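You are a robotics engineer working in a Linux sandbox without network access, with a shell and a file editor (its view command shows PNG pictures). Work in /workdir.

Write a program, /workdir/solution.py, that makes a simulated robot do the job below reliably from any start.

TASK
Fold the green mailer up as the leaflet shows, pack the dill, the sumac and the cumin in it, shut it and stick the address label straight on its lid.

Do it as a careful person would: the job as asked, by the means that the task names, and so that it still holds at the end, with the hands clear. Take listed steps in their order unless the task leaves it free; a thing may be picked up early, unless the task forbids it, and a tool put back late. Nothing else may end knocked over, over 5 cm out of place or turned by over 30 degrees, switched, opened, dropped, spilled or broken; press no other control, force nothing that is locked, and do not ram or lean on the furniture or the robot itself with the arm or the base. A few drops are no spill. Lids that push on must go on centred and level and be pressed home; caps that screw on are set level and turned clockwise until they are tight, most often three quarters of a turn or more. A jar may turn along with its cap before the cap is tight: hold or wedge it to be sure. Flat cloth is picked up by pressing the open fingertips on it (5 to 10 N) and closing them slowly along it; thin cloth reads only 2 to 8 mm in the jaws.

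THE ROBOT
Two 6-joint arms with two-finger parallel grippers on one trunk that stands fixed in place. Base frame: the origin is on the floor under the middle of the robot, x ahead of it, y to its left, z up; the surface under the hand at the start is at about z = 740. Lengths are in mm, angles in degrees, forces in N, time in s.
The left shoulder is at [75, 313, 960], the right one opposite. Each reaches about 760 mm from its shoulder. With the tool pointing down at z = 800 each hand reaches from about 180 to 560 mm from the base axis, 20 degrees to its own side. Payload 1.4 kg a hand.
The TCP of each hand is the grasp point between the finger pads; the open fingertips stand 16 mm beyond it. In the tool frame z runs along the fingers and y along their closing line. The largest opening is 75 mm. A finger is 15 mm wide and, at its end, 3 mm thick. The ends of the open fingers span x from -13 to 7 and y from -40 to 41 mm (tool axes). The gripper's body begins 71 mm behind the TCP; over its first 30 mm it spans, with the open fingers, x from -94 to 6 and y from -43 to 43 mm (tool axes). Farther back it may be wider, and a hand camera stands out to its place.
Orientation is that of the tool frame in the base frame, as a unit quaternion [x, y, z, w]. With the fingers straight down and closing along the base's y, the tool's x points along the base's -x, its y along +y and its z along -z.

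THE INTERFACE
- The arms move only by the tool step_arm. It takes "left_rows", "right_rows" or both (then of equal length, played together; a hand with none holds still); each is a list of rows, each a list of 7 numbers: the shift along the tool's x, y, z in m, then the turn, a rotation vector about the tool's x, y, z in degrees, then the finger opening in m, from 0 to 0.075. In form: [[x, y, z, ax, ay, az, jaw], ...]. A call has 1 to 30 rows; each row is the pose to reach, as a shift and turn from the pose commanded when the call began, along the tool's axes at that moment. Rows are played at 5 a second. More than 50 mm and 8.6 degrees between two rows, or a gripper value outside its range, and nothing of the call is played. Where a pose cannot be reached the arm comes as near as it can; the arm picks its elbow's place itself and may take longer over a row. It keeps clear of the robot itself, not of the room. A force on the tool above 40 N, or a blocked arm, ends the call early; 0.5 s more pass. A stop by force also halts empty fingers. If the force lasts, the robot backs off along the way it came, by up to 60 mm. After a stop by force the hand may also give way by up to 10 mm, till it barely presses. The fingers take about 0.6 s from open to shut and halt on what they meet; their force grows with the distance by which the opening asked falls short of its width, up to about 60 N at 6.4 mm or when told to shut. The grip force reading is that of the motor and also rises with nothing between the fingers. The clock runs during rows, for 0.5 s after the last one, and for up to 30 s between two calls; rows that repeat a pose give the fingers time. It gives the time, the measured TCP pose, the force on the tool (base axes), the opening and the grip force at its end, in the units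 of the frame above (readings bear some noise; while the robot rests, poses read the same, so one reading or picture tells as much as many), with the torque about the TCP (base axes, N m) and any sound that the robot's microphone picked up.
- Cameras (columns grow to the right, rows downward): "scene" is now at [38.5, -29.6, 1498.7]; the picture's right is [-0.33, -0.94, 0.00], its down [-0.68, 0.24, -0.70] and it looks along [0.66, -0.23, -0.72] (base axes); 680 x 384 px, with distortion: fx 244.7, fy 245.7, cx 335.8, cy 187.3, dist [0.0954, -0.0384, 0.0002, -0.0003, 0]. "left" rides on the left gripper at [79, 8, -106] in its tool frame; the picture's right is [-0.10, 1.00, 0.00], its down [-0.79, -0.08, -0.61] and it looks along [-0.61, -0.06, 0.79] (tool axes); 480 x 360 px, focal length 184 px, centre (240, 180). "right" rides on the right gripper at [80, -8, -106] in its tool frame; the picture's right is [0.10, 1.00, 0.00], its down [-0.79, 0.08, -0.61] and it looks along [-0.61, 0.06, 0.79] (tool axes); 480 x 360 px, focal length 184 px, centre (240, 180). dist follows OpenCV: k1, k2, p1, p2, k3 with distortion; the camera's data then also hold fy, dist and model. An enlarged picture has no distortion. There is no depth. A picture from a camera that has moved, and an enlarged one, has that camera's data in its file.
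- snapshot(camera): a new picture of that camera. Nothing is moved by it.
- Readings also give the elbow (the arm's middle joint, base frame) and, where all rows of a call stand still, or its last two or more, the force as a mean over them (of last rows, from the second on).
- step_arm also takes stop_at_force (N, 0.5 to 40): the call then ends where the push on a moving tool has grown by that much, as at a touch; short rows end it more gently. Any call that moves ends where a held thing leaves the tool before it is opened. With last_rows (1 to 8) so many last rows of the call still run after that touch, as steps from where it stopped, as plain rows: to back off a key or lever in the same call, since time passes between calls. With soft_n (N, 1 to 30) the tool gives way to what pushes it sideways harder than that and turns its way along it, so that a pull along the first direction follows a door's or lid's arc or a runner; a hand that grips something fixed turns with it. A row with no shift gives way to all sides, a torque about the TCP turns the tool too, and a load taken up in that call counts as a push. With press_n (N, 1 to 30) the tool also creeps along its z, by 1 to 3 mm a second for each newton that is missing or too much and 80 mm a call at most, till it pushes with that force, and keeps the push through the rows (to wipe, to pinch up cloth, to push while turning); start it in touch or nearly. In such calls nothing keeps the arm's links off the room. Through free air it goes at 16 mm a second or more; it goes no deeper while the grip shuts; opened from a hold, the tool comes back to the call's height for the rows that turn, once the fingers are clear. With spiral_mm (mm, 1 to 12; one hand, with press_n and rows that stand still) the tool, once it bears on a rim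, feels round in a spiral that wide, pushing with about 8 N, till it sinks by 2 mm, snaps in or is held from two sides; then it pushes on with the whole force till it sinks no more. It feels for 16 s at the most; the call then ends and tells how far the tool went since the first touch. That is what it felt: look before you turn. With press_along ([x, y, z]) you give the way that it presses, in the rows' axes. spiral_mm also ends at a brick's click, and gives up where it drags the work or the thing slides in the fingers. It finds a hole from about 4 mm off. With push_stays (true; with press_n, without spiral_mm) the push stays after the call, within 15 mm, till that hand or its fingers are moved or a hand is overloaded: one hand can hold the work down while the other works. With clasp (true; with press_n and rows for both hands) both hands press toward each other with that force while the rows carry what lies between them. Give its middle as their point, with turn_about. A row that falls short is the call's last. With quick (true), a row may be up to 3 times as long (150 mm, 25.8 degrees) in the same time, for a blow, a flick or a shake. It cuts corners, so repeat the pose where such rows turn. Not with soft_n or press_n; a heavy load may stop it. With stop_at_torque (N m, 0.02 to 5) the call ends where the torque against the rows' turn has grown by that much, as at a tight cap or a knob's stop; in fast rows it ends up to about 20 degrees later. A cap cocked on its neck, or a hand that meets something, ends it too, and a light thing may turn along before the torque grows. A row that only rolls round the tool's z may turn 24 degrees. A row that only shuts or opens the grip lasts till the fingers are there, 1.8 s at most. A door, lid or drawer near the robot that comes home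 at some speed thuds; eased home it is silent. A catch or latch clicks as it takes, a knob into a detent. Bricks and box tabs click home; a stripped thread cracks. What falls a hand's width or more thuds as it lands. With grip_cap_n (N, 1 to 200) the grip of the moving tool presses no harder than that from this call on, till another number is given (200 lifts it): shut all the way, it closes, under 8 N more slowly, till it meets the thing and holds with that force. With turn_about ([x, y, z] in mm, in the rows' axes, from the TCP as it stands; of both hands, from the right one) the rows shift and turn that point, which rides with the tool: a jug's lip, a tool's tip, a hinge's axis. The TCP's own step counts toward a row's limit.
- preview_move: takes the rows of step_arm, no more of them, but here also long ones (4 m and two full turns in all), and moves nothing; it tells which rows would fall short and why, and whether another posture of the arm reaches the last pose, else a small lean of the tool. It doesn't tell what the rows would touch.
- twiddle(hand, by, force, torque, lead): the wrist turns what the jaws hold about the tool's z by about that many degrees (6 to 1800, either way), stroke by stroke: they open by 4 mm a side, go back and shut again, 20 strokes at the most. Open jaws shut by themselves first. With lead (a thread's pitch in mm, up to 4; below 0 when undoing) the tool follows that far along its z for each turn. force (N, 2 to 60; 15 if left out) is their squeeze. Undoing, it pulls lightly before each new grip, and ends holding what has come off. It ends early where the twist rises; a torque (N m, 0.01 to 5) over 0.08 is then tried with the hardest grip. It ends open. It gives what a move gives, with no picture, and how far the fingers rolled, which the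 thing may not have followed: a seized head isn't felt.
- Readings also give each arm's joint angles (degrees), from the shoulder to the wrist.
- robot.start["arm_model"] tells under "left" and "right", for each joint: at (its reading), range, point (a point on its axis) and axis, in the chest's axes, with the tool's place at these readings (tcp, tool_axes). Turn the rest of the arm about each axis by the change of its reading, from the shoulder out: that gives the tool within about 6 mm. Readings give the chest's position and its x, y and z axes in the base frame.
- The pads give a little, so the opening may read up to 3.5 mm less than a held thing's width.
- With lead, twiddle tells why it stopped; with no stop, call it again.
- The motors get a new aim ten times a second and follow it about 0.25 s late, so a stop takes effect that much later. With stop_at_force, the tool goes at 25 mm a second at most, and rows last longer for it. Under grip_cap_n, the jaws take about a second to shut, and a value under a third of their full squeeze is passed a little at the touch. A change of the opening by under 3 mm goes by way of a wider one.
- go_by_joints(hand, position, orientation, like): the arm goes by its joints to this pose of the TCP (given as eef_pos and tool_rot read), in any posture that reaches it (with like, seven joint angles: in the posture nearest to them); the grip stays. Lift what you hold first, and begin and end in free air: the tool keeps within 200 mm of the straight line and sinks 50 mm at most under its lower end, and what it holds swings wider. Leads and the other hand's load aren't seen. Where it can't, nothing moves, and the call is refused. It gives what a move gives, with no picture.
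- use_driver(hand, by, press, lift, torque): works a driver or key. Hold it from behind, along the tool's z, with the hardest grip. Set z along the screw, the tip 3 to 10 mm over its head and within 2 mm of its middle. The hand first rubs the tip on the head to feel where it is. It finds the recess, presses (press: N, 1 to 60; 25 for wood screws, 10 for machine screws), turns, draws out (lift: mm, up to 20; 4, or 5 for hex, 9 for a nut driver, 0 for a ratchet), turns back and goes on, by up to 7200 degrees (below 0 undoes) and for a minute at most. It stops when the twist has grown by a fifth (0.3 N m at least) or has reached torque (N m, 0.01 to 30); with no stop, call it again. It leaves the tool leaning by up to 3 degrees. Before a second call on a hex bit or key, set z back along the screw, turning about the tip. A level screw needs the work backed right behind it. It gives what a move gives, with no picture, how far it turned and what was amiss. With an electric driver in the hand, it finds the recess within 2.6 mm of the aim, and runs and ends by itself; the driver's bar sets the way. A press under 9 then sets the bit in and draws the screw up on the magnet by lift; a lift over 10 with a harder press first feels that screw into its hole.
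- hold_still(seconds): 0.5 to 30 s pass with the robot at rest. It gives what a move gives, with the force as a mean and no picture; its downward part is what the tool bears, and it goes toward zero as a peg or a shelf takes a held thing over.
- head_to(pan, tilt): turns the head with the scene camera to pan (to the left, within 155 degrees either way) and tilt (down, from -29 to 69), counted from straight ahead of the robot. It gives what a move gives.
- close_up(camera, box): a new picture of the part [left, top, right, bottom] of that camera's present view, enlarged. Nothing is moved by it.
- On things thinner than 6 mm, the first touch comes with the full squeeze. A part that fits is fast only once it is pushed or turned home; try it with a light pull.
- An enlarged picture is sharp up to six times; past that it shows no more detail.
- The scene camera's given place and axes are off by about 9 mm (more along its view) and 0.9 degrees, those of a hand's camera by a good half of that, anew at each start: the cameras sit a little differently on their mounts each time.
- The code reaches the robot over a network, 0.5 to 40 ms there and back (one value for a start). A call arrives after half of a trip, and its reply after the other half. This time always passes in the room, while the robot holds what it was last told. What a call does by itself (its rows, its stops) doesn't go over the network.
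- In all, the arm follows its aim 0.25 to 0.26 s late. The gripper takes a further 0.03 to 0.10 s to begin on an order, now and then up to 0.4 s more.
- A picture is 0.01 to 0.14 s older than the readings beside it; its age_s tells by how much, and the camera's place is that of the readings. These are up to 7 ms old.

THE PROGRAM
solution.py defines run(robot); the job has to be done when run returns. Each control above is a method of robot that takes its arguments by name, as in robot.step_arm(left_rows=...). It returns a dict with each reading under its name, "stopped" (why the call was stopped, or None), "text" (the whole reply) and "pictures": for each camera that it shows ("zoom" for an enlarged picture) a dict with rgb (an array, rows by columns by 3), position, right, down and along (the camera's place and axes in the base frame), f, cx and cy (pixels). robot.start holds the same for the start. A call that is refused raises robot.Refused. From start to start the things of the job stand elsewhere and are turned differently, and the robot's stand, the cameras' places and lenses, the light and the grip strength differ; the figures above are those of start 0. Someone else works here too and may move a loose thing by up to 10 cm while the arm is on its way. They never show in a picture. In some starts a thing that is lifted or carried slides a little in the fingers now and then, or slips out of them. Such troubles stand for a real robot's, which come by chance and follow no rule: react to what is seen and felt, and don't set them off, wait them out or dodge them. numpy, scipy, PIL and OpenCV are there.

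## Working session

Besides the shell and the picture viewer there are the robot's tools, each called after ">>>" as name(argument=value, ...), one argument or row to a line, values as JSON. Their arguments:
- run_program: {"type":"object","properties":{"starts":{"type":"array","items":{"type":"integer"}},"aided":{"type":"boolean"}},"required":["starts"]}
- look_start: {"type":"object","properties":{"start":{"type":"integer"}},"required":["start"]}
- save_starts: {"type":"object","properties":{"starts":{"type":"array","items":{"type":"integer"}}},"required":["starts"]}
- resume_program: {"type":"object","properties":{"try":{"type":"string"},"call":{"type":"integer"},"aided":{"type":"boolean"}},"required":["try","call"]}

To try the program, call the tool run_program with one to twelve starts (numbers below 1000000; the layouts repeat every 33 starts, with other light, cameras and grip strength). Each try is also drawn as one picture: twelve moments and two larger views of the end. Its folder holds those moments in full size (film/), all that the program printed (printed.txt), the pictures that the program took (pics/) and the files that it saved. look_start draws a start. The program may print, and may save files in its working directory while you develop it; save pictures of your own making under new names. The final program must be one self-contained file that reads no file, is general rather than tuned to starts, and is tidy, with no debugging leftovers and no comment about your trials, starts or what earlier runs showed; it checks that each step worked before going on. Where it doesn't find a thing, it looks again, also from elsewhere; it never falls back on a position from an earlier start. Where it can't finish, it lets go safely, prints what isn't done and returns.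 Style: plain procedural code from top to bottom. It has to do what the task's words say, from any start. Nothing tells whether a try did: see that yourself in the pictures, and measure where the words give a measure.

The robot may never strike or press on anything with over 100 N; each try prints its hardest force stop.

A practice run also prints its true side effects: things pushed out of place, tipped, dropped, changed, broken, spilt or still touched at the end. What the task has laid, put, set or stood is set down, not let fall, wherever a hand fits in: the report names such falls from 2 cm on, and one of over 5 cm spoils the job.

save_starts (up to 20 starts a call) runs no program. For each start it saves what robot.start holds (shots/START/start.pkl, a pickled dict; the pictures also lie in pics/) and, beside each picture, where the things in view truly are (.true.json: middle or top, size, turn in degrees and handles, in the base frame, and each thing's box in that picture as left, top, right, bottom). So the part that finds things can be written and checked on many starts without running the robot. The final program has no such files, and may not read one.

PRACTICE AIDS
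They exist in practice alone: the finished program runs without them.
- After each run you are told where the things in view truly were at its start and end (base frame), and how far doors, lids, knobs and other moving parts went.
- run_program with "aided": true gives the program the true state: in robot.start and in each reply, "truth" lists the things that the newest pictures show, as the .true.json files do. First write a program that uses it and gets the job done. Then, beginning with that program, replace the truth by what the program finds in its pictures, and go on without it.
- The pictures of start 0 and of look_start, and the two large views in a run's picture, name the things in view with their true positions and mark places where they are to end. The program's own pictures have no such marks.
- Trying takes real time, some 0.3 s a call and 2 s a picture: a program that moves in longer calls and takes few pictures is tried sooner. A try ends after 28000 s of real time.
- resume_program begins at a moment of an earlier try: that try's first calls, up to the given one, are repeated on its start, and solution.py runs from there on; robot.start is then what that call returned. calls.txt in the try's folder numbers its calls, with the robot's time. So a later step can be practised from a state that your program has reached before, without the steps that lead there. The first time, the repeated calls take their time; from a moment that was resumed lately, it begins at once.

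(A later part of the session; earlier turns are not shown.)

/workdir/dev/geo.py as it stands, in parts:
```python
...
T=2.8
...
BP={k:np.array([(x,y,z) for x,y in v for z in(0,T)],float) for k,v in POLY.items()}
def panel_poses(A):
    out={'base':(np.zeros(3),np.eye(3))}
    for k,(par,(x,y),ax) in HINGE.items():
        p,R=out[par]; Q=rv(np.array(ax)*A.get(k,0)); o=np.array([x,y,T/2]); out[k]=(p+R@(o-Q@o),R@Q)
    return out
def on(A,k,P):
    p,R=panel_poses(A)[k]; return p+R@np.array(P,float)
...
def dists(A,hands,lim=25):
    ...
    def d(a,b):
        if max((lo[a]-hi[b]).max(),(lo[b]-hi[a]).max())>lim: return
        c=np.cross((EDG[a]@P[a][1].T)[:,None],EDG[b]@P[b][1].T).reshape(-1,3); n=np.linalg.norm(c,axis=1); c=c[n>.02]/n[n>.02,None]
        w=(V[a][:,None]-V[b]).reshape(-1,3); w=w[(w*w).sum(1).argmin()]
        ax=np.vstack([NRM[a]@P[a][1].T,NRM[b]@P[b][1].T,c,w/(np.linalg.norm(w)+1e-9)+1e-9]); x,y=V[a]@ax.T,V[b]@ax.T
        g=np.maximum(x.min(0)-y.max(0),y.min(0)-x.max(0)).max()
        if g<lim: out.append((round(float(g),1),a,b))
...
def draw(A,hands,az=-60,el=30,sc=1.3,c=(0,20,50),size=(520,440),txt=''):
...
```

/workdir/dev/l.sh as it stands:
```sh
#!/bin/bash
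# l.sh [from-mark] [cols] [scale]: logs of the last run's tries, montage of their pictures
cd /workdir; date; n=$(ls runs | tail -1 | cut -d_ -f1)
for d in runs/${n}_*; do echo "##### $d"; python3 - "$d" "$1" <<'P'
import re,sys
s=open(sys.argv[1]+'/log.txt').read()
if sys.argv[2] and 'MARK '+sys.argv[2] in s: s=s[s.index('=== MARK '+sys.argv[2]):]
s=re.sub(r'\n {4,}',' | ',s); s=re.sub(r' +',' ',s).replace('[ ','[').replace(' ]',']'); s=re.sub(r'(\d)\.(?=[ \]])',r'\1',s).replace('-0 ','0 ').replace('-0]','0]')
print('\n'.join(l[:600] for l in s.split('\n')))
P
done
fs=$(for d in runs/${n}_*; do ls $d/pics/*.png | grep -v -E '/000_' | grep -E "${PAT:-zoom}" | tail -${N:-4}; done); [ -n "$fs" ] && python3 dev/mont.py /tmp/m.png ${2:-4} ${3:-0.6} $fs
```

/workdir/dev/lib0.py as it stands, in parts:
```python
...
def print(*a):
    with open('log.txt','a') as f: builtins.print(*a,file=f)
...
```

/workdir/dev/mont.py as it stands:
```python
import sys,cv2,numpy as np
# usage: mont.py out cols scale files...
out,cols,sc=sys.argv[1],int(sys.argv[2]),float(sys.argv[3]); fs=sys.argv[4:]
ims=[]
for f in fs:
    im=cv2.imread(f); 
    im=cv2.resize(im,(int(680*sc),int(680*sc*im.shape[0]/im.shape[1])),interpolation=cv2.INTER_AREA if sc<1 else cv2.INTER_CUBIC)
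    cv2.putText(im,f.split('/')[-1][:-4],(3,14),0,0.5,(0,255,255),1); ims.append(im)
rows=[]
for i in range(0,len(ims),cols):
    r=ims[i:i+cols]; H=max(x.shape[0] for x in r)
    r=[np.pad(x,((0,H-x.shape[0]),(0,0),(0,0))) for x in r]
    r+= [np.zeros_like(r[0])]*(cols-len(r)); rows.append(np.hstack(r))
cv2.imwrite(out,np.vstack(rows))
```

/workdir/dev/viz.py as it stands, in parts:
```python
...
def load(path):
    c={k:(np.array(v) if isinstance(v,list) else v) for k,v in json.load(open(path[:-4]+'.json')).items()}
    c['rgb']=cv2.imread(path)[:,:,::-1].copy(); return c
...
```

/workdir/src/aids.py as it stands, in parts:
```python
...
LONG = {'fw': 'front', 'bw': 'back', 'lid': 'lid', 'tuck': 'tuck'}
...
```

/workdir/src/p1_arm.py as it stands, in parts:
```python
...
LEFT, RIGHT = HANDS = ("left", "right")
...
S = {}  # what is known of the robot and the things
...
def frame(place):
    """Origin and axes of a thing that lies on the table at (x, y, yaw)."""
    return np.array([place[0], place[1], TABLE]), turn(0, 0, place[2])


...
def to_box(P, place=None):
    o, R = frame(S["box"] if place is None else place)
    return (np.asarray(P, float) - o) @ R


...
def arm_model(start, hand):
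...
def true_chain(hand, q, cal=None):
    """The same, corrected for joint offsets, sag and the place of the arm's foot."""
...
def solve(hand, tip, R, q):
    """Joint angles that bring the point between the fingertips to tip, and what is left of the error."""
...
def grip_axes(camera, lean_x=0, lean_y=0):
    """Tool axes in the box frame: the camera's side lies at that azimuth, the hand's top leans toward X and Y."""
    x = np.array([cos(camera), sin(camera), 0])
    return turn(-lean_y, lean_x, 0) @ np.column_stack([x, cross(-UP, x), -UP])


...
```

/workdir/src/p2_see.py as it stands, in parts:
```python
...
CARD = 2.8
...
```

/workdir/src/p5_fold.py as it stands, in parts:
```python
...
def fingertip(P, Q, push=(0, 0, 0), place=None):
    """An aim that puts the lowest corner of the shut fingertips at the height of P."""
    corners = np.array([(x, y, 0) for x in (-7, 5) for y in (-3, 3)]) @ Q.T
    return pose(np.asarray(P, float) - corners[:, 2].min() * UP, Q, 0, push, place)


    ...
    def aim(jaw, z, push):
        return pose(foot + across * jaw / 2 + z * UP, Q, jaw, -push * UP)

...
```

>>> resume_program(
  try="029_start27",
  call=59,
  aided=true,
)

```text
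start 27: the program ran to its end; ended at 190 s after 49 calls; force stops 0; side effects: none; picture: runs/032_start27/film.png
truly, at the start (base frame, mm): green mailer middle [412.0, 40.0, 741.0], turned -95.0 degrees; dill middle [583.0, 469.0, 759.0], turned 109.0 degrees; green mailer inside top [416.0, 40.0, 743.0], turned -95.0 degrees; sumac middle [503.0, 441.0, 759.0], turned 109.0 degrees; cumin middle [422.0, 414.0, 759.0], turned 109.0 degrees; address label middle [474.0, -328.0, 815.0], turned -94.0 degrees; label feeder middle [521.0, -331.0, 777.0], turned -94.0 degrees; green mailer right inner wall middle [397.0, -138.0, 741.0], turned to 0.0 degrees (shut 90.0, open 0.0); green mailer right wall top middle [399.0, -109.0, 741.0], turned to -0.0 degrees (shut 90.0, open 0.0); white parcel board middle [503.0, 441.0, 744.0], turned 109.0 degrees; green mailer right outer wall middle [402.0, -79.0, 741.0], turned to -0.0 degrees (shut 90.0, open 0.0); green mailer right front ear middle [332.0, -63.0, 741.0], turned to -0.0 degrees (shut 90.0, open 0.0); green mailer right back ear middle [474.0, -75.0, 741.0], turned to 0.0 degrees (shut 90.0, open 0.0)
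truly, at the end (base frame, mm): green mailer middle [356.0, 36.0, 742.0], turned -89.0 degrees; dill middle [583.0, 469.0, 759.0], turned 109.0 degrees; green mailer inside top [360.0, 36.0, 743.0], turned -89.0 degrees; sumac middle [503.0, 441.0, 759.0], turned 109.0 degrees; cumin middle [422.0, 414.0, 759.0], turned 109.0 degrees; address label middle [474.0, -328.0, 815.0], turned -94.0 degrees; green mailer left lid wing middle [417.0, 139.0, 838.0], turned to 0.1 degrees (shut 90.0, open 0.0); green mailer right lid wing middle [427.0, -62.0, 837.0], turned to -18.5 degrees (shut 90.0, open 0.0); green mailer right inner wall middle [360.0, -143.0, 742.0], turned to -0.4 degrees (shut 90.0, open 0.0); green mailer right back ear middle [411.0, -72.0, 766.0], turned to -1.1 degrees (shut 90.0, open 0.0); green mailer right wall top middle [360.0, -114.0, 742.0], turned to 0.5 degrees (shut 90.0, open 0.0); green mailer right outer wall middle [359.0, -84.0, 741.0], turned to -0.0 degrees (shut 90.0, open 0.0); green mailer left back ear middle [406.0, 147.0, 766.0], turned to -1.1 degrees (shut 90.0, open 0.0); green mailer right front ear middle [295.0, -75.0, 759.0], turned to 0.3 degrees (shut 90.0, open 0.0); green mailer tuck flap middle [427.0, 38.0, 905.0], turned to 1.3 degrees (shut 90.0, open 0.0); green mailer lid middle [419.0, 38.0, 838.0], turned to 4.5 degrees (shut 90.0, open 0.0)
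truly, parts that move: green mailer right inner wall turns from 90 (shut) to 0 (open) degrees: 0 at the start, -0.4 to 0 on the way, -0.4 at the end; green mailer right wall top turns from 90 (shut) to 0 (open) degrees: -0 at the start, -0 to 0.6 on the way, 0.5 at the end; green mailer right outer wall turns from 90 (shut) to 0 (open) degrees: -0 at the start, -0.1 to 0.3 on the way, -0 at the end; green mailer right front ear turns from 90 (shut) to 0 (open) degrees: -0 at the start, -0 to 0.3 on the way, 0.3 at the end; green mailer right back ear turns from 90 (shut) to 0 (open) degrees: 0 at the start, -5.1 to 0 on the way, -1.1 at the end; green mailer left outer wall turns from 90 (shut) to 0 (open) degrees: -0 at the start, -0.1 to 0.6 on the way, 0 at the end; green mailer left wall top turns from 90 (shut) to 0 (open) degrees: 0.3 at the start, 0.2 to 0.3 on the way, 0.2 at the end; green mailer left front ear turns from 90 (shut) to 0 (open) degrees: 0 at the start, 0 to 0.1 on the way, 0.1 at the end
```

```bash
cd /workdir; N=8 dev/l.sh
```

```text
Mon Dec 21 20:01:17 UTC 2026
##### runs/032_start27
#63 t92 tipped R tip [25.5 -89.4 -4.5] err [0.5 0.6 0.2] rot [1 1 0] F [0 -1 4] op 0.0 g45 | box [339.2 36.9 -90.4] z26 tilt21 off [0 -5 0] fw=-1.8
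#67 t99 pinned L tip [-70.7 198 20.2] err [0.2 2.3 -2.4] rot [1 1 0] F [0 6 -2] op 0.0 g44
#67 t99 pinned R tip [10.8 5.3 3.7] err [1.1 -0.4 -1.8] rot [0 0 0] F [8 -2 28] op 0.0 g44 | box [344.1 31.8 -94.4] z0 tilt0 off [0 0 0] bw=8.1 fw=1.2 lid=5.4
 #68 TEXT the right forearm leant on something, up to 8 N
 #69 TEXT the right forearm leant on something, up to 7 N
#69 t108 peak L tip [-57 76.2 145.8] err [-5 19.7 -9] rot [6 2 1] F [-4 6 -2] op 0.0 g44
#69 t108 peak R tip [9.7 8.6 3.9] err [0.1 2.9 -1.7] rot [2 0 0] F [6 -2 23] op 0.0 g44 | box [348.1 33.8 -96.4] z0 tilt0 off [-2.3 3.9 -2] bw=79.7 fw=1.1 lid=7.9 tuck=-5.7
 #71 TEXT the right forearm leant on something, up to 7 N
#72 t114 raised L tip [-155.1 173.7 72.4] err [-0.1 -2.7 1.6] rot [-1 0 0] F [1 -5 2] op 0.0 g44
#72 t114 raised R tip [39.1 -7.8 63.5] err [2.6 -1.1 -2] rot [0 -1 0] F [-2 3 -1] op 0.0 g45 | box [347.1 32.8 -96.4] z0 tilt0 off [0 0 0] bw=40.7 fw=1.1 lid=1
=== MARK raise_lid call 72 t 113.6 cpu 0
dragged [-15.9 -0.1 -4.4]
dragged [-5.9 -0.1 -1.4]
dragged [-3.9 -0.1 -0.4]
dragged [-1.9 -0.2 -0.4]
#79 t128 off L tip [-124.1 0.1 63.8] err [-0.6 -0.3 0] rot [0 0 0] F [-1 1 -2] op 0.0 g44
#79 t128 off R tip [128.4 14.2 63.2] err [1.9 -0.4 -0.8] rot [0 0 0] F [-2 0 -2] op 0.0 g44 | box [370.1 32.7 -90.4] z1 tilt0 off [0 0 0] bw=40.7? fw=1.1? lid=1?
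=== MARK move_back call 79 t 128.2 cpu 1
#81 t133 pressed L tip [-25.4 127.8 4.3] err [-0.4 -0.2 -0.9] rot [0 0 0] F [-4 -6 11] op 0.0 g44 | box [383.1 32.6 -90.4] z31 tilt40 off [0 13 0] bw=39 fw=1.1
#85 t138 gripped L tip [-25.1 127.8 4.2] err [-0.1 -0.2 -1] rot [0 0 0] F [-3 -6 11] op 0.0 g44
#85 t138 gripped R tip [37.4 -39.3 78.2] err [-2.6 2.9 0.5] rot [1 0 0] F [3 -2 3] op 2.4 g58 | box [382.1 32.6 -90.4] z29 tilt38 off [0 12 0] bw=37.1 fw=16.9
#88 t144 down R tip [38.2 -47.3 25.2] err [-1.8 3.4 0.1] rot [1 0 0] F [2 -2 4] op 2.4 g58 | box [375.1 31.6 -90.4] z0 tilt0 off [1 5 0] bw=39.7 fw=77.8
#89 t145 over R tip [39.3 -34.7 24.6] err [-0.7 3.6 0.7] rot [1 0 0] F [-1 -1 11] op 2.4 g58 | box [374.1 31.6 -90.4] z0 tilt0 off [1 4 0] bw=39.5 fw=108.2
#92 t149 let R tip [39.9 -61.5 66.6] err [0 0.8 -1.3] rot [0 0 0] F [0 1 -2] op 60.7 g0 | box [368.1 28.7 -90.4] z0 tilt0 off [0 0 0] bw=38.8 fw=53.8
=== MARK raise_front call 92 t 149.0 cpu 1
#94 t154 stand R tip [36.2 -31.9 14.3] err [0.3 1.3 -3] rot [0 0 0] F [0 -1 20] op 74.7 g0 | box [368.1 28.7 -90.4] z0 tilt0 off [0 0 0] bw=38.3 fw=45.9
#96 t161 creased R tip [38.6 -19.3 8.4] err [3.2 -6 -1.6] rot [-1 -1 1] F [-6 1 17] op 32.3 g0 | box [363.1 27.7 -90.4] z0 tilt0 off [1 -5 0] bw=37.9 fw=45.9
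#99 t165 let R tip [35.6 -33 72.1] err [0.7 -3.7 -0.2] rot [-1 0 0] F [-1 0 -2] op 74.8 g0 | box [364.1 27.7 -90.4] z0 tilt0 off [0 0 0] bw=37.9 fw=45.9
=== MARK crease_front call 99 t 164.7 cpu 1
#102 t173 held L tip [-51.6 190.3 54.8] err [0.4 -1.2 -0.9] rot [1 0 -1] F [0 4 -2] op 0.0 g44
#102 t173 held R tip [172.5 23.6 0.8] err [0.5 1.6 -2] rot [1 0 0] F [-1 3 22] op 52.0 g0 | box [364.1 27.7 -90.4] z1 tilt0 off [0 0 0] bw=37.6 fw=45.9
#104 t183 peak L tip [-51.6 -81.6 85.3] err [0.4 0.5 -0.2] rot [0 0 0] F [-2 0 2] op 0.0 g44
#104 t183 peak R tip [172.4 23.7 0.8] err [0.4 1.7 -2] rot [1 0 0] F [-1 3 22] op 52.0 g0 | box [363.1 27.7 -90.4] z1 tilt0 off [0 -1 0] rbe=-5.1 bw=37.6? fw=45.9 lid=15.4 rwg=-18.6 tuck=1.3
#107 t190 let L tip [-145.4 94.2 147.2] err [-1.1 -3.9 0.2] rot [-1 0 0] F [2 -5 0] op 0.0 g44
#107 t190 let R tip [179 16.3 110.3] err [2.7 -2.6 0.3] rot [-1 -1 0] F [-2 4 -1] op 52.0 g0 | box [364.1 31.7 -89.4] z1 tilt0 off [0 0 0] rbe=-1.1 lbe=-1.1 bw=83? fw=45.9? lid=4.5 rwg=-18.5 tuck=1.3
=== MARK crease_back call 108 t 189.6 cpu 1
```

View /tmp/m.png

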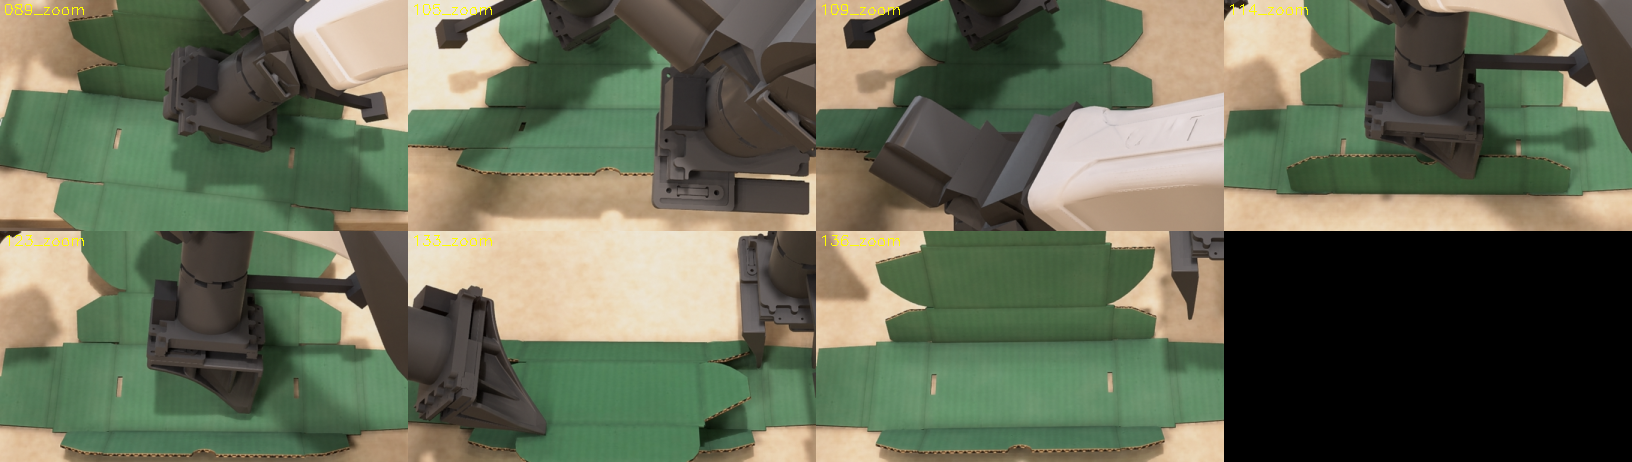

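```bash
cd /workdir; cat > dev/chk.py <<'E'
"""offline checks with the real code base: exec this file"""
import sys,pickle,glob,builtins
sys.path.insert(0,'/workdir/dev')
import geo
for f in sorted(glob.glob('/workdir/src/p[0-8]*.py'))+['/workdir/src/aids.py']: exec(open(f).read())
log=print
def note_miss(*a): pass
_st=pickle.load(open('/workdir/shots/27/start.pkl','rb'))
S.update(reply=_st,model={h:arm_model(_st,h) for h in HANDS},cal={h:np.r_[np.zeros(18),.4,0,0] for h in HANDS},box=np.array([372,20,-90.]),fold={},edge=np.array([270,0.]))
SHORT={v:k for k,v in LONG.items()}
def ik(h,aim):
    best=None; d=aim[0]-S['model'][h]['point'][0]; a=np.degrees(np.arctan2(d[1],d[0]))
    for j6 in(0,-80,80):
        q,e=solve(h,aim[0],aim[1],np.array([a,40,90,45,90,j6]))
        if best is None or e<best[1]: best=(q,e)
        if e<.2: break
    return best
def caps(h,q):
    P,Q,p,ax=true_chain(h,q); w=P+Q@[-44,0,-110]; s=np.sign((p[5]-p[4])@ax[4]) or 1
    return [('fore',p[2],p[3],38),('wrist',p[3],p[4],45),('yawm',p[4]-ax[4]*30,p[4]+ax[4]*80*s,35),('roll',p[5],w,34),('camc',P+Q@[-20,0,-125],P+Q@[88,0,-118],24),('bodyc',P+Q@[-70,0,-90],P+Q@[-20,0,-90],40)]
def segpts(a,b): return a+np.linspace(0,1,10)[:,None]*(b-a)
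def cardpts(A):
    out={}
    for k,(p,R) in geo.panel_poses(A).items():
        V=geo.BP[k][::2]; out[k]=p+np.vstack([segpts(a,b) for a in V for b in V])@R.T
    return out
def check(fold,lim=18,show=None,**aims):
    A={SHORT.get(k,k):v for k,v in fold.items()}; B=frame(S['box'])[1]
    H={h[0].upper():(to_box(a[0]),B.T@a[1],a[2]) for h,a in aims.items()}
    D=geo.dists(A,H,lim); seen={}
    for x,a,b in D: seen.setdefault((a[0],a[1:4] in('tip',),b[0] if b[0] in 'LR' else b),'%s-%s %.0f'%(a,b,x))
    out=list(seen.values()); C={}; CP=cardpts(A)
    for h,a in aims.items():
        q,e=ik(h,a); C[h]=caps(h,q)
        if e>1: out.append('%s IK %.0f %s'%(h,e,q.round(0)))
        for n,u,v,r in C[h]:
            P=segpts(u,v); g=np.linalg.norm(np.maximum(np.c_[P[:,0]-160,np.abs(P[:,1])-440,P[:,2]-880],0),axis=1).min()-r
            if g<12: out.append('%s-platform %.0f'%(h[0]+n,g))
            if n in('camc','bodyc'): continue
            g=min((np.linalg.norm(to_box(P)[:,None]-V,axis=2).min()-r,k) for k,V in CP.items())
            if g[0]<lim+12: out.append('%s-%s %.0f'%(h[0]+n,g[1],g[0]))
    if len(C)==2:
        g=min((np.linalg.norm(segpts(a[1],a[2])[:,None]-segpts(b[1],b[2]),axis=2).min()-a[3]-b[3],a[0],b[0]) for a in C[LEFT] for b in C[RIGHT])
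        if g[0]<40: out.append('arms %.0f %s %s'%g)
    if show is not None: show.append(geo.draw(A,H))
    return ', '.join(out)
E
cat > /tmp/t.py <<'E'
exec(open('/workdir/dev/chk.py').read())
def show(h,a):
    q,e=ik(h,a); P,Q,p,ax=true_chain(h,q); B=frame(S['box'])[1]; print(q,'\n',to_box(p[3:]),'\n',ax[3:]@B)
S['box']=np.array([341.1,31.9,-92.4]); a=fingertip([35,28,CARD],grip_axes(2,12,0))
print(check(dict(back=69.3,lid=8.4,tuck=-8.6),right=a)); show(RIGHT,a)
S['box']=np.array([348.1,33.8,-96.4]); a=fingertip([17,5,CARD],grip_axes(2,33,-1))
print(check(dict(back=79.7,lid=7.9,tuck=-5.7),right=a)); show(RIGHT,a)
print(on(dict(back=79.7,lid=7.9,tuck=-5.7),'tuck',[[56,234.5,0],[77,213,0]]))
print(on(dict(back=69.3,lid=8.4,tuck=-8.6),'tuck',[[56,234.5,0],[77,213,0]]))
E
python3 /tmp/t.py; ls runs/032_start27/film
```

```text
Rtipm-base 0, Rbody-lid 1, Rtipm-table 3, Rtipm-bw 14, Rbody-tuck 15, rwrist-tuck 7, ryawm-tuck 1, rroll-tuck 25
[ 44.5  45.5  92.2  33.6  81.8 -44.4] 
 [[ 38.2  18.7 264.5]
 [  1.4  53.1 197.4]
 [ 22.5  26.5 156.8]] 
 [[-0.7 -0.7 -0. ]
 [ 0.7 -0.7 -0.2]
 [-0.2  0.  -1. ]]
Rtipp-base 0, Rtipp-table 3, Rbody-lid 9, Rbody-rwg 10, Rbody-tuck 15, rwrist-tuck 1, ryawm-tuck 2, rroll-lid 26
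[ 42.4  35.7 115.7   2.2  69.7 -38.3] 
 [[104.4 -21.6 248.5]
 [ 52.8  23.5 200.1]
 [ 60.1   0.8 152.8]] 
 [[-0.7 -0.8 -0. ]
 [ 0.7 -0.6 -0.4]
 [-0.5  0.  -0.8]]
[[ 56.   67.6 187.8]
 [ 77.   64.5 166.5]]
[[ 56.  101.9 180.4]
 [ 77.   94.2 160.3]]
00_82s.png
01_88s.png
02_95s.png
03_111s.png
04_118s.png
05_125s.png
06_133s.png
07_141s.png
08_149s.png
09_171s.png
10_183s.png
11_190s.png
```

View /workdir/runs/032_start27/film.png

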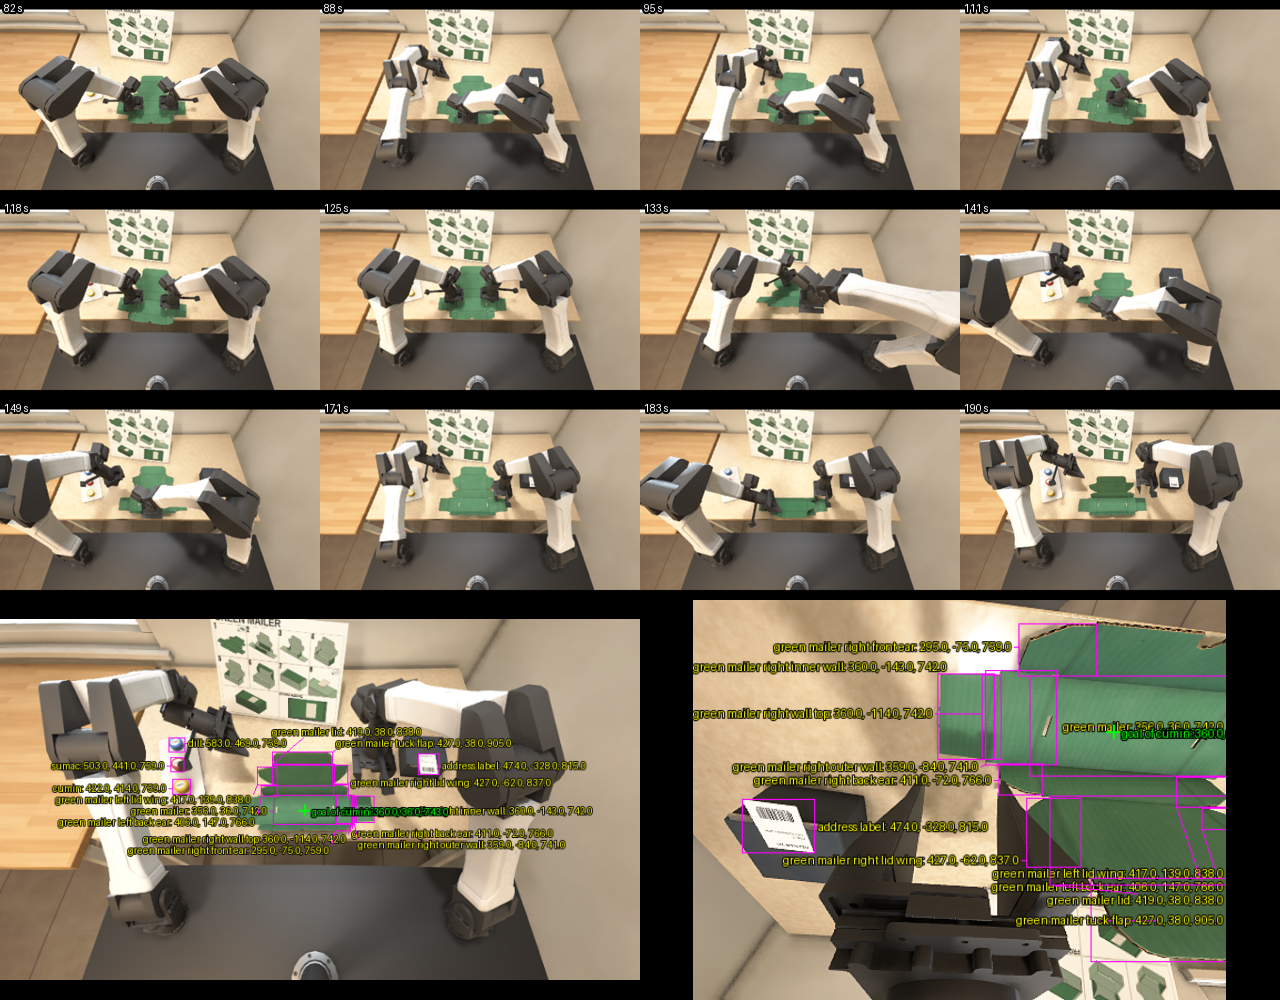

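```bash
cd /workdir && ls -la . src dev && wc -l src/* && cat src/p1_arm.py
```

```text
.:
total 84
drwxr-xr-x  9 agent agent  4096 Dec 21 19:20 .
drwxr-xr-x 22 root  root   4096 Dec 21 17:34 ..
drwxr-xr-x  2 agent agent  4096 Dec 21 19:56 __pycache__
drwxr-xr-x  2 agent agent  4096 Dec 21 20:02 dev
drwxr-xr-x  2 agent agent  4096 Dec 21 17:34 pics
drwxr-xr-x 39 agent agent  4096 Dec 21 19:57 runs
drwxr-xr-x 35 agent agent  4096 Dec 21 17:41 shots
-rw-r--r--  1 agent agent 47025 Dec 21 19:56 solution.py
drwxr-xr-x  2 agent agent  4096 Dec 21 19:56 src
drwxr-xr-x  3 agent agent  4096 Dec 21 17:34 start0

dev:
total 284
drwxr-xr-x 2 agent agent   4096 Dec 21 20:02 .
drwxr-xr-x 9 agent agent   4096 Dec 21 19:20 ..
-rw-r--r-- 1 agent agent    553 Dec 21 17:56 a1.py
-rw-r--r-- 1 agent agent   2219 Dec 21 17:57 a2.py
-rw-r--r-- 1 agent agent   2685 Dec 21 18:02 a3.py
-rw-r--r-- 1 agent agent    499 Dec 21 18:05 a4.py
-rwxr-xr-x 1 agent agent    152 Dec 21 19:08 b.sh
-rw-r--r-- 1 agent agent   1027 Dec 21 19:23 build.py
-rw-r--r-- 1 agent agent   2976 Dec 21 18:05 cal.py
-rw-r--r-- 1 agent agent   2482 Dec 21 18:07 calc.py
-rw-r--r-- 1 agent agent   2588 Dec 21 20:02 chk.py
-rw-r--r-- 1 agent agent   6334 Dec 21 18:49 ctl.py
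-rw-r--r-- 1 agent agent   2497 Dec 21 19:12 ctl2.py
-rw-r--r-- 1 agent agent   1069 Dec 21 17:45 e1.py
-rw-r--r-- 1 agent agent   1737 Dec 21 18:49 e10.py
-rw-r--r-- 1 agent agent   1697 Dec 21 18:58 e11.py
-rw-r--r-- 1 agent agent   1884 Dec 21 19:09 e12.py
-rw-r--r-- 1 agent agent   1048 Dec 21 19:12 e13.py
-rw-r--r-- 1 agent agent   1079 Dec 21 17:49 e2.py
-rw-r--r-- 1 agent agent   1648 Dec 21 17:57 e3.py
-rw-r--r-- 1 agent agent    983 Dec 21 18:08 e4.py
-rw-r--r-- 1 agent agent   1159 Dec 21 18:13 e5.py
-rw-r--r-- 1 agent agent   1288 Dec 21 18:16 e6.py
-rw-r--r-- 1 agent agent   1300 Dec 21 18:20 e7.py
-rw-r--r-- 1 agent agent   1198 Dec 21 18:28 e8.py
-rw-r--r-- 1 agent agent   1707 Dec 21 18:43 e9.py
-rw-r--r-- 1 agent agent   2908 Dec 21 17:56 fit0.py
-rw-r--r-- 1 agent agent   6026 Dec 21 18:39 geo.py
-rw-r--r-- 1 agent agent   1298 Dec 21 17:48 kin.py
-rwxr-xr-x 1 agent agent    771 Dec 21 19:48 l.sh
-rwxr-xr-x 1 agent agent    412 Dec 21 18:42 last.sh
-rw-r--r-- 1 agent agent 115272 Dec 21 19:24 layouts.pkl
-rw-r--r-- 1 agent agent   4689 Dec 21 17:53 lib0.py
-rw-r--r-- 1 agent agent   3791 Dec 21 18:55 mock.py
-rw-r--r-- 1 agent agent   1309 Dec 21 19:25 mock2.py
-rw-r--r-- 1 agent agent    222 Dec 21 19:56 mockx.py
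-rw-r--r-- 1 agent agent    658 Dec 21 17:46 mont.py
-rw-r--r-- 1 agent agent    924 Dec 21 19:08 off.py
-rw-r--r-- 1 agent agent    798 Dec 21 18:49 t1.py
-rw-r--r-- 1 agent agent   1339 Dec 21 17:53 viz.py

src:
total 56
drwxr-xr-x 2 agent agent  4096 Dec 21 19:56 .
drwxr-xr-x 9 agent agent  4096 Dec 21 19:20 ..
-rw-r--r-- 1 agent agent  5107 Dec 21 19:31 aids.py
-rw-r--r-- 1 agent agent  9537 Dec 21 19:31 p1_arm.py
-rw-r--r-- 1 agent agent 11798 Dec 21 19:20 p2_see.py
-rw-r--r-- 1 agent agent  1223 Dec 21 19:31 p3_box.py
-rw-r--r-- 1 agent agent  3623 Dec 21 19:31 p4_ready.py
-rw-r--r-- 1 agent agent  8090 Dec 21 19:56 p5_fold.py
  147 src/aids.py
  253 src/p1_arm.py
  257 src/p2_see.py
   26 src/p3_box.py
   88 src/p4_ready.py
  176 src/p5_fold.py
  947 total
"""Folds the green mailer, packs the three tins, shuts it and labels it.

Lengths are in mm, angles in degrees, forces in N. The box frame has its origin under the middle of
the mailer's base, X along the front wall to the robot's right, Y toward the lid and Z up.
"""
import cv2
import numpy as np
from scipy.optimize import least_squares
from scipy.spatial.transform import Rotation

LEFT, RIGHT = HANDS = ("left", "right")
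TABLE = 740.0
UP = np.array([0.0, 0.0, 1.0])
JOINTS = [0, 1, 3, 4, 5, 6]
TIP = 16.0
GIVE = np.array([0.16, 0.15, 0.12, 0.8, 3.0, 3.8])  # degrees a joint yields for each N m
STICK = np.array([0.1, 0.25, 0.14, 1.3, 0.6, 0.5])  # degrees a moving joint trails by friction
S = {}  # what is known of the robot and the things


class Trouble(Exception):
    """A step of the job did not work."""


# ---------------------------------------------------------------- geometry

def sin(a):
    return np.sin(np.radians(a))


def cos(a):
    return np.cos(np.radians(a))


def unit(v):
    return np.asarray(v, float) / np.linalg.norm(v)


def wrap(a):
    return (a + 180) % 360 - 180


def cross(a, b):
    return np.array([a[1] * b[2] - a[2] * b[1], a[2] * b[0] - a[0] * b[2], a[0] * b[1] - a[1] * b[0]])


def turn(x, y, z):
    """The rotation matrix of a rotation vector."""
    return cv2.Rodrigues(np.radians([x, y, z]))[0]


def turn_of(R):
    return np.degrees(Rotation.from_matrix(R).as_rotvec())


def frame(place):
    """Origin and axes of a thing that lies on the table at (x, y, yaw)."""
    return np.array([place[0], place[1], TABLE]), turn(0, 0, place[2])


def to_world(P, place=None):
    o, R = frame(S["box"] if place is None else place)
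    return o + np.asarray(P, float) @ R.T


def to_box(P, place=None):
    o, R = frame(S["box"] if place is None else place)
    return (np.asarray(P, float) - o) @ R


# ---------------------------------------------------------------- the arms

def arm_model(start, hand):
    m = start["arm_model"][hand]
    C, o = np.array(start["chest axes"], float).T, np.array(start["chest position"], float)
    axes = Rotation.from_matrix(C @ np.array(m["tool_axes"]).T).as_matrix()
    return dict(at=np.array(m["at"])[JOINTS], range=np.array(m["range"])[JOINTS],
                point=np.array(m["point"])[JOINTS] @ C.T + o,
                axis=np.array([unit(a) for a in np.array(m["axis"])[JOINTS]]) @ C.T,
                tcp=C @ np.array(m["tcp"]) + o, axes=axes)


def chain(hand, q):
    """TCP, tool axes, joint points and joint axes as the motors tell them."""
    m = S["model"][hand]
    R, t, points, axes = np.eye(3), np.zeros(3), [], []
    for p, a, angle in zip(m["point"], m["axis"], q - m["at"]):
        points.append(R @ p + t)
        axes.append(R @ a)
        Q = turn(*(a * angle))
        t, R = t + R @ (p - Q @ p), R @ Q
    return R @ m["tcp"] + t, R @ m["axes"], np.array(points), np.array(axes)


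def true_chain(hand, q, cal=None):
    """The same, corrected for joint offsets, sag and the place of the arm's foot."""
    cal = S["cal"][hand] if cal is None else cal
    p, R, points, axes = chain(hand, q)
    masses = np.array([(points[2] + points[3]) / 2, (points[3] + points[4]) / 2, points[5], p + R @ [-38, 0, -95]])
    weights = np.array([0.98, 0.47, 0.4, 0.7]) * 9.81e-3
    q = q + cal[:6]
    for k, usual in enumerate((4.8, 0.3, 0.0)):
        lever = weights[k:] @ (masses[k:] - points[k + 2])
        q[k + 2] += cal[18 + k] * (lever[0] * axes[k + 2][1] - lever[1] * axes[k + 2][0] - usual)
    p, R, points, axes = chain(hand, q)
    G, foot = turn(*cal[9:12]), points[0]
    return foot + G @ (p - foot) + cal[6:9], G @ R, (points - foot) @ G.T + foot + cal[6:9], axes @ G.T


def solve(hand, tip, R, q):
    """Joint angles that bring the point between the fingertips to tip, and what is left of the error."""
    low, high = S["model"][hand]["range"].T
    for _ in range(50):
        p, Q, points, axes = true_chain(hand, q)
        p = p + TIP * Q[:, 2]
        error = np.r_[tip - p, 150 * np.radians(turn_of(R @ Q.T))]
        if np.linalg.norm(error) < 0.1:
            break
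        J = np.vstack([np.cross(axes, p - points).T, 150 * axes.T])
        d = np.degrees(np.linalg.solve(J.T @ J + 25 * np.eye(6), J.T @ error))
        q = np.clip(q + d * min(1, 15 / (np.abs(d).max() + 1e-9)), low + 2, high - 2)
    return q, np.linalg.norm(error)


def joints(hand):
    return np.array(S["reply"][hand + "_joint angles"], float)[JOINTS]


def reading(hand):
    reply = S["reply"]
    return np.array(reply[hand + "_eef_pos"], float), Rotation.from_quat(reply[hand + "_tool_rot"]).as_matrix()


def where(hand):
    """The point between the fingertips and the tool axes, as they truly are."""
    q = joints(hand)
    p, R = true_chain(hand, q)[:2]
    return p + TIP * R[:, 2] + reading(hand)[0] - chain(hand, q)[0], R


def opening(hand):
    return S["reply"][hand + "_opening"]


def force(hand):
    return np.array(S["reply"][hand + "_wrist_force"], float)


def take_over(hand, jaw):
    """Goes on from the measured pose, as the robot does after a stop."""
    S["sent"][hand] = reading(hand)
    S["aim"][hand] = (*where(hand), jaw, np.zeros(3))
    S["q"][hand] = joints(hand)
    S["lead"][hand] = np.zeros(6)
    S["bias"][hand] = np.zeros(3)


def grip_axes(camera, lean_x=0, lean_y=0):
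    """Tool axes in the box frame: the camera's side lies at that azimuth, the hand's top leans toward X and Y."""
    x = np.array([cos(camera), sin(camera), 0])
    return turn(-lean_y, lean_x, 0) @ np.column_stack([x, cross(-UP, x), -UP])


def pose(P, Q, jaw, push=(0, 0, 0), place=None):
    """An aim for a hand, given in the box frame: fingertips at P, axes Q, and the force it is to exert."""
    o, R = frame(S["box"] if place is None else place)
    return o + R @ np.asarray(P, float), R @ Q, jaw, R @ np.asarray(push, float)


def changed(hand, shift=(0, 0, 0), jaw=None, push=None):
    """The hand's present aim, shifted along the box axes or with another opening or push."""
    tip, R, old_jaw, old_push = S["aim"][hand]
    B = frame(S["box"])[1]
    return (tip + B @ np.asarray(shift, float), R, old_jaw if jaw is None else jaw,
            old_push if push is None else B @ np.asarray(push, float))


def between(a, b, t):
    R = a[1] @ turn(*(turn_of(a[1].T @ b[1]) * t))
    return a[0] + (b[0] - a[0]) * t, R, a[2] + (b[2] - a[2]) * t, a[3] + (b[3] - a[3]) * t


def rows_needed(a, b, step):
    angle = np.linalg.norm(turn_of(a[1].T @ b[1]))
    return int(np.ceil(max(0.5, np.linalg.norm(b[0] - a[0]) / step, angle / 6, np.linalg.norm(b[3] - a[3]) / 5)))


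def command(hand, aim):
    """The pose to send so that the soft, sticky arm comes to this aim."""
    tip, R, _, push = aim
    q, miss = solve(hand, tip + S["bias"][hand], R, S["q"][hand])
    note_miss(hand, tip, q, miss)
    _, _, points, axes = true_chain(hand, q)
    S["lead"][hand] = np.clip(S["lead"][hand] + np.clip(2 * (q - S["q"][hand]), -1.2, 1.2), -STICK, STICK)
    S["q"][hand] = q
    return chain(hand, q + S["lead"][hand] + GIVE * (np.cross(axes, tip - points) @ push) / 1000)[:2]


def move(step=35, **options):
    """Takes the hands through lists of aims (left=, right=) together. Tells whether they got to the end."""
    paths = {hand: options.pop(hand) for hand in HANDS if hand in options}
    now = {hand: S["aim"][hand] for hand in paths}
    rows = []
    for k in range(max(len(path) for path in paths.values())):
        goal = {hand: path[min(k, len(path) - 1)] for hand, path in paths.items()}
        n = max(rows_needed(now[hand], goal[hand], step) for hand in paths)
        rows += [{hand: between(now[hand], goal[hand], (i + 1) / n) for hand in paths} for i in range(n)]
        now = goal
    sent, plan = dict(S["sent"]), []
    for row in rows:
        goal = {hand: command(hand, aim) for hand, aim in row.items()}
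        gaps = [max(np.linalg.norm(p - sent[hand][0]) / 49, np.linalg.norm(turn_of(sent[hand][1].T @ R)) / 8.5)
                for hand, (p, R) in goal.items()]
        n = int(max(gaps)) + 1
        plan += [{hand: between((*sent[hand], row[hand][2], 0), (*goal[hand], row[hand][2], 0), (i + 1) / n)
                  for hand in paths} for i in range(n)]
        sent.update(goal)
    for first in range(0, len(plan), 30):
        part, call = plan[first:first + 30], {}
        for hand in paths:
            p0, R0 = S["sent"][hand]
            call[hand + "_rows"] = [[*(R0.T @ (p - p0) / 1000), *turn_of(R0.T @ R), float(np.clip(jaw, 0, 75)) / 1000]
                                    for p, R, jaw, _ in (row[hand] for row in part)]
            S["sent"][hand] = part[-1][hand][:2]
        reply = S["reply"] = S["robot"].step_arm(**call, **options)
        note_reply(reply)
        if reply["stopped"] or "out of reach" in reply["text"]:
            for hand in paths:
                take_over(hand, part[-1][hand][2])
            return False
    S["aim"].update(now)
    return True


def trim(hand, within=1.2):
    """Corrects what a hand in free air is still off its aim."""
    for _ in range(3):
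        error = S["aim"][hand][0] - where(hand)[0]
        if np.abs(error).max() < within:
            break
        S["bias"][hand] = np.clip(S["bias"][hand] + 0.8 * error, -12, 12)
        move(**{hand: [S["aim"][hand]]})


def travel(**paths):
    """A move through free air."""
    for hand in paths:
        S["bias"][hand] = np.zeros(3)
    return move(step=45, **paths)


def wait(seconds):
    S["reply"] = S["robot"].hold_still(seconds=seconds)
```

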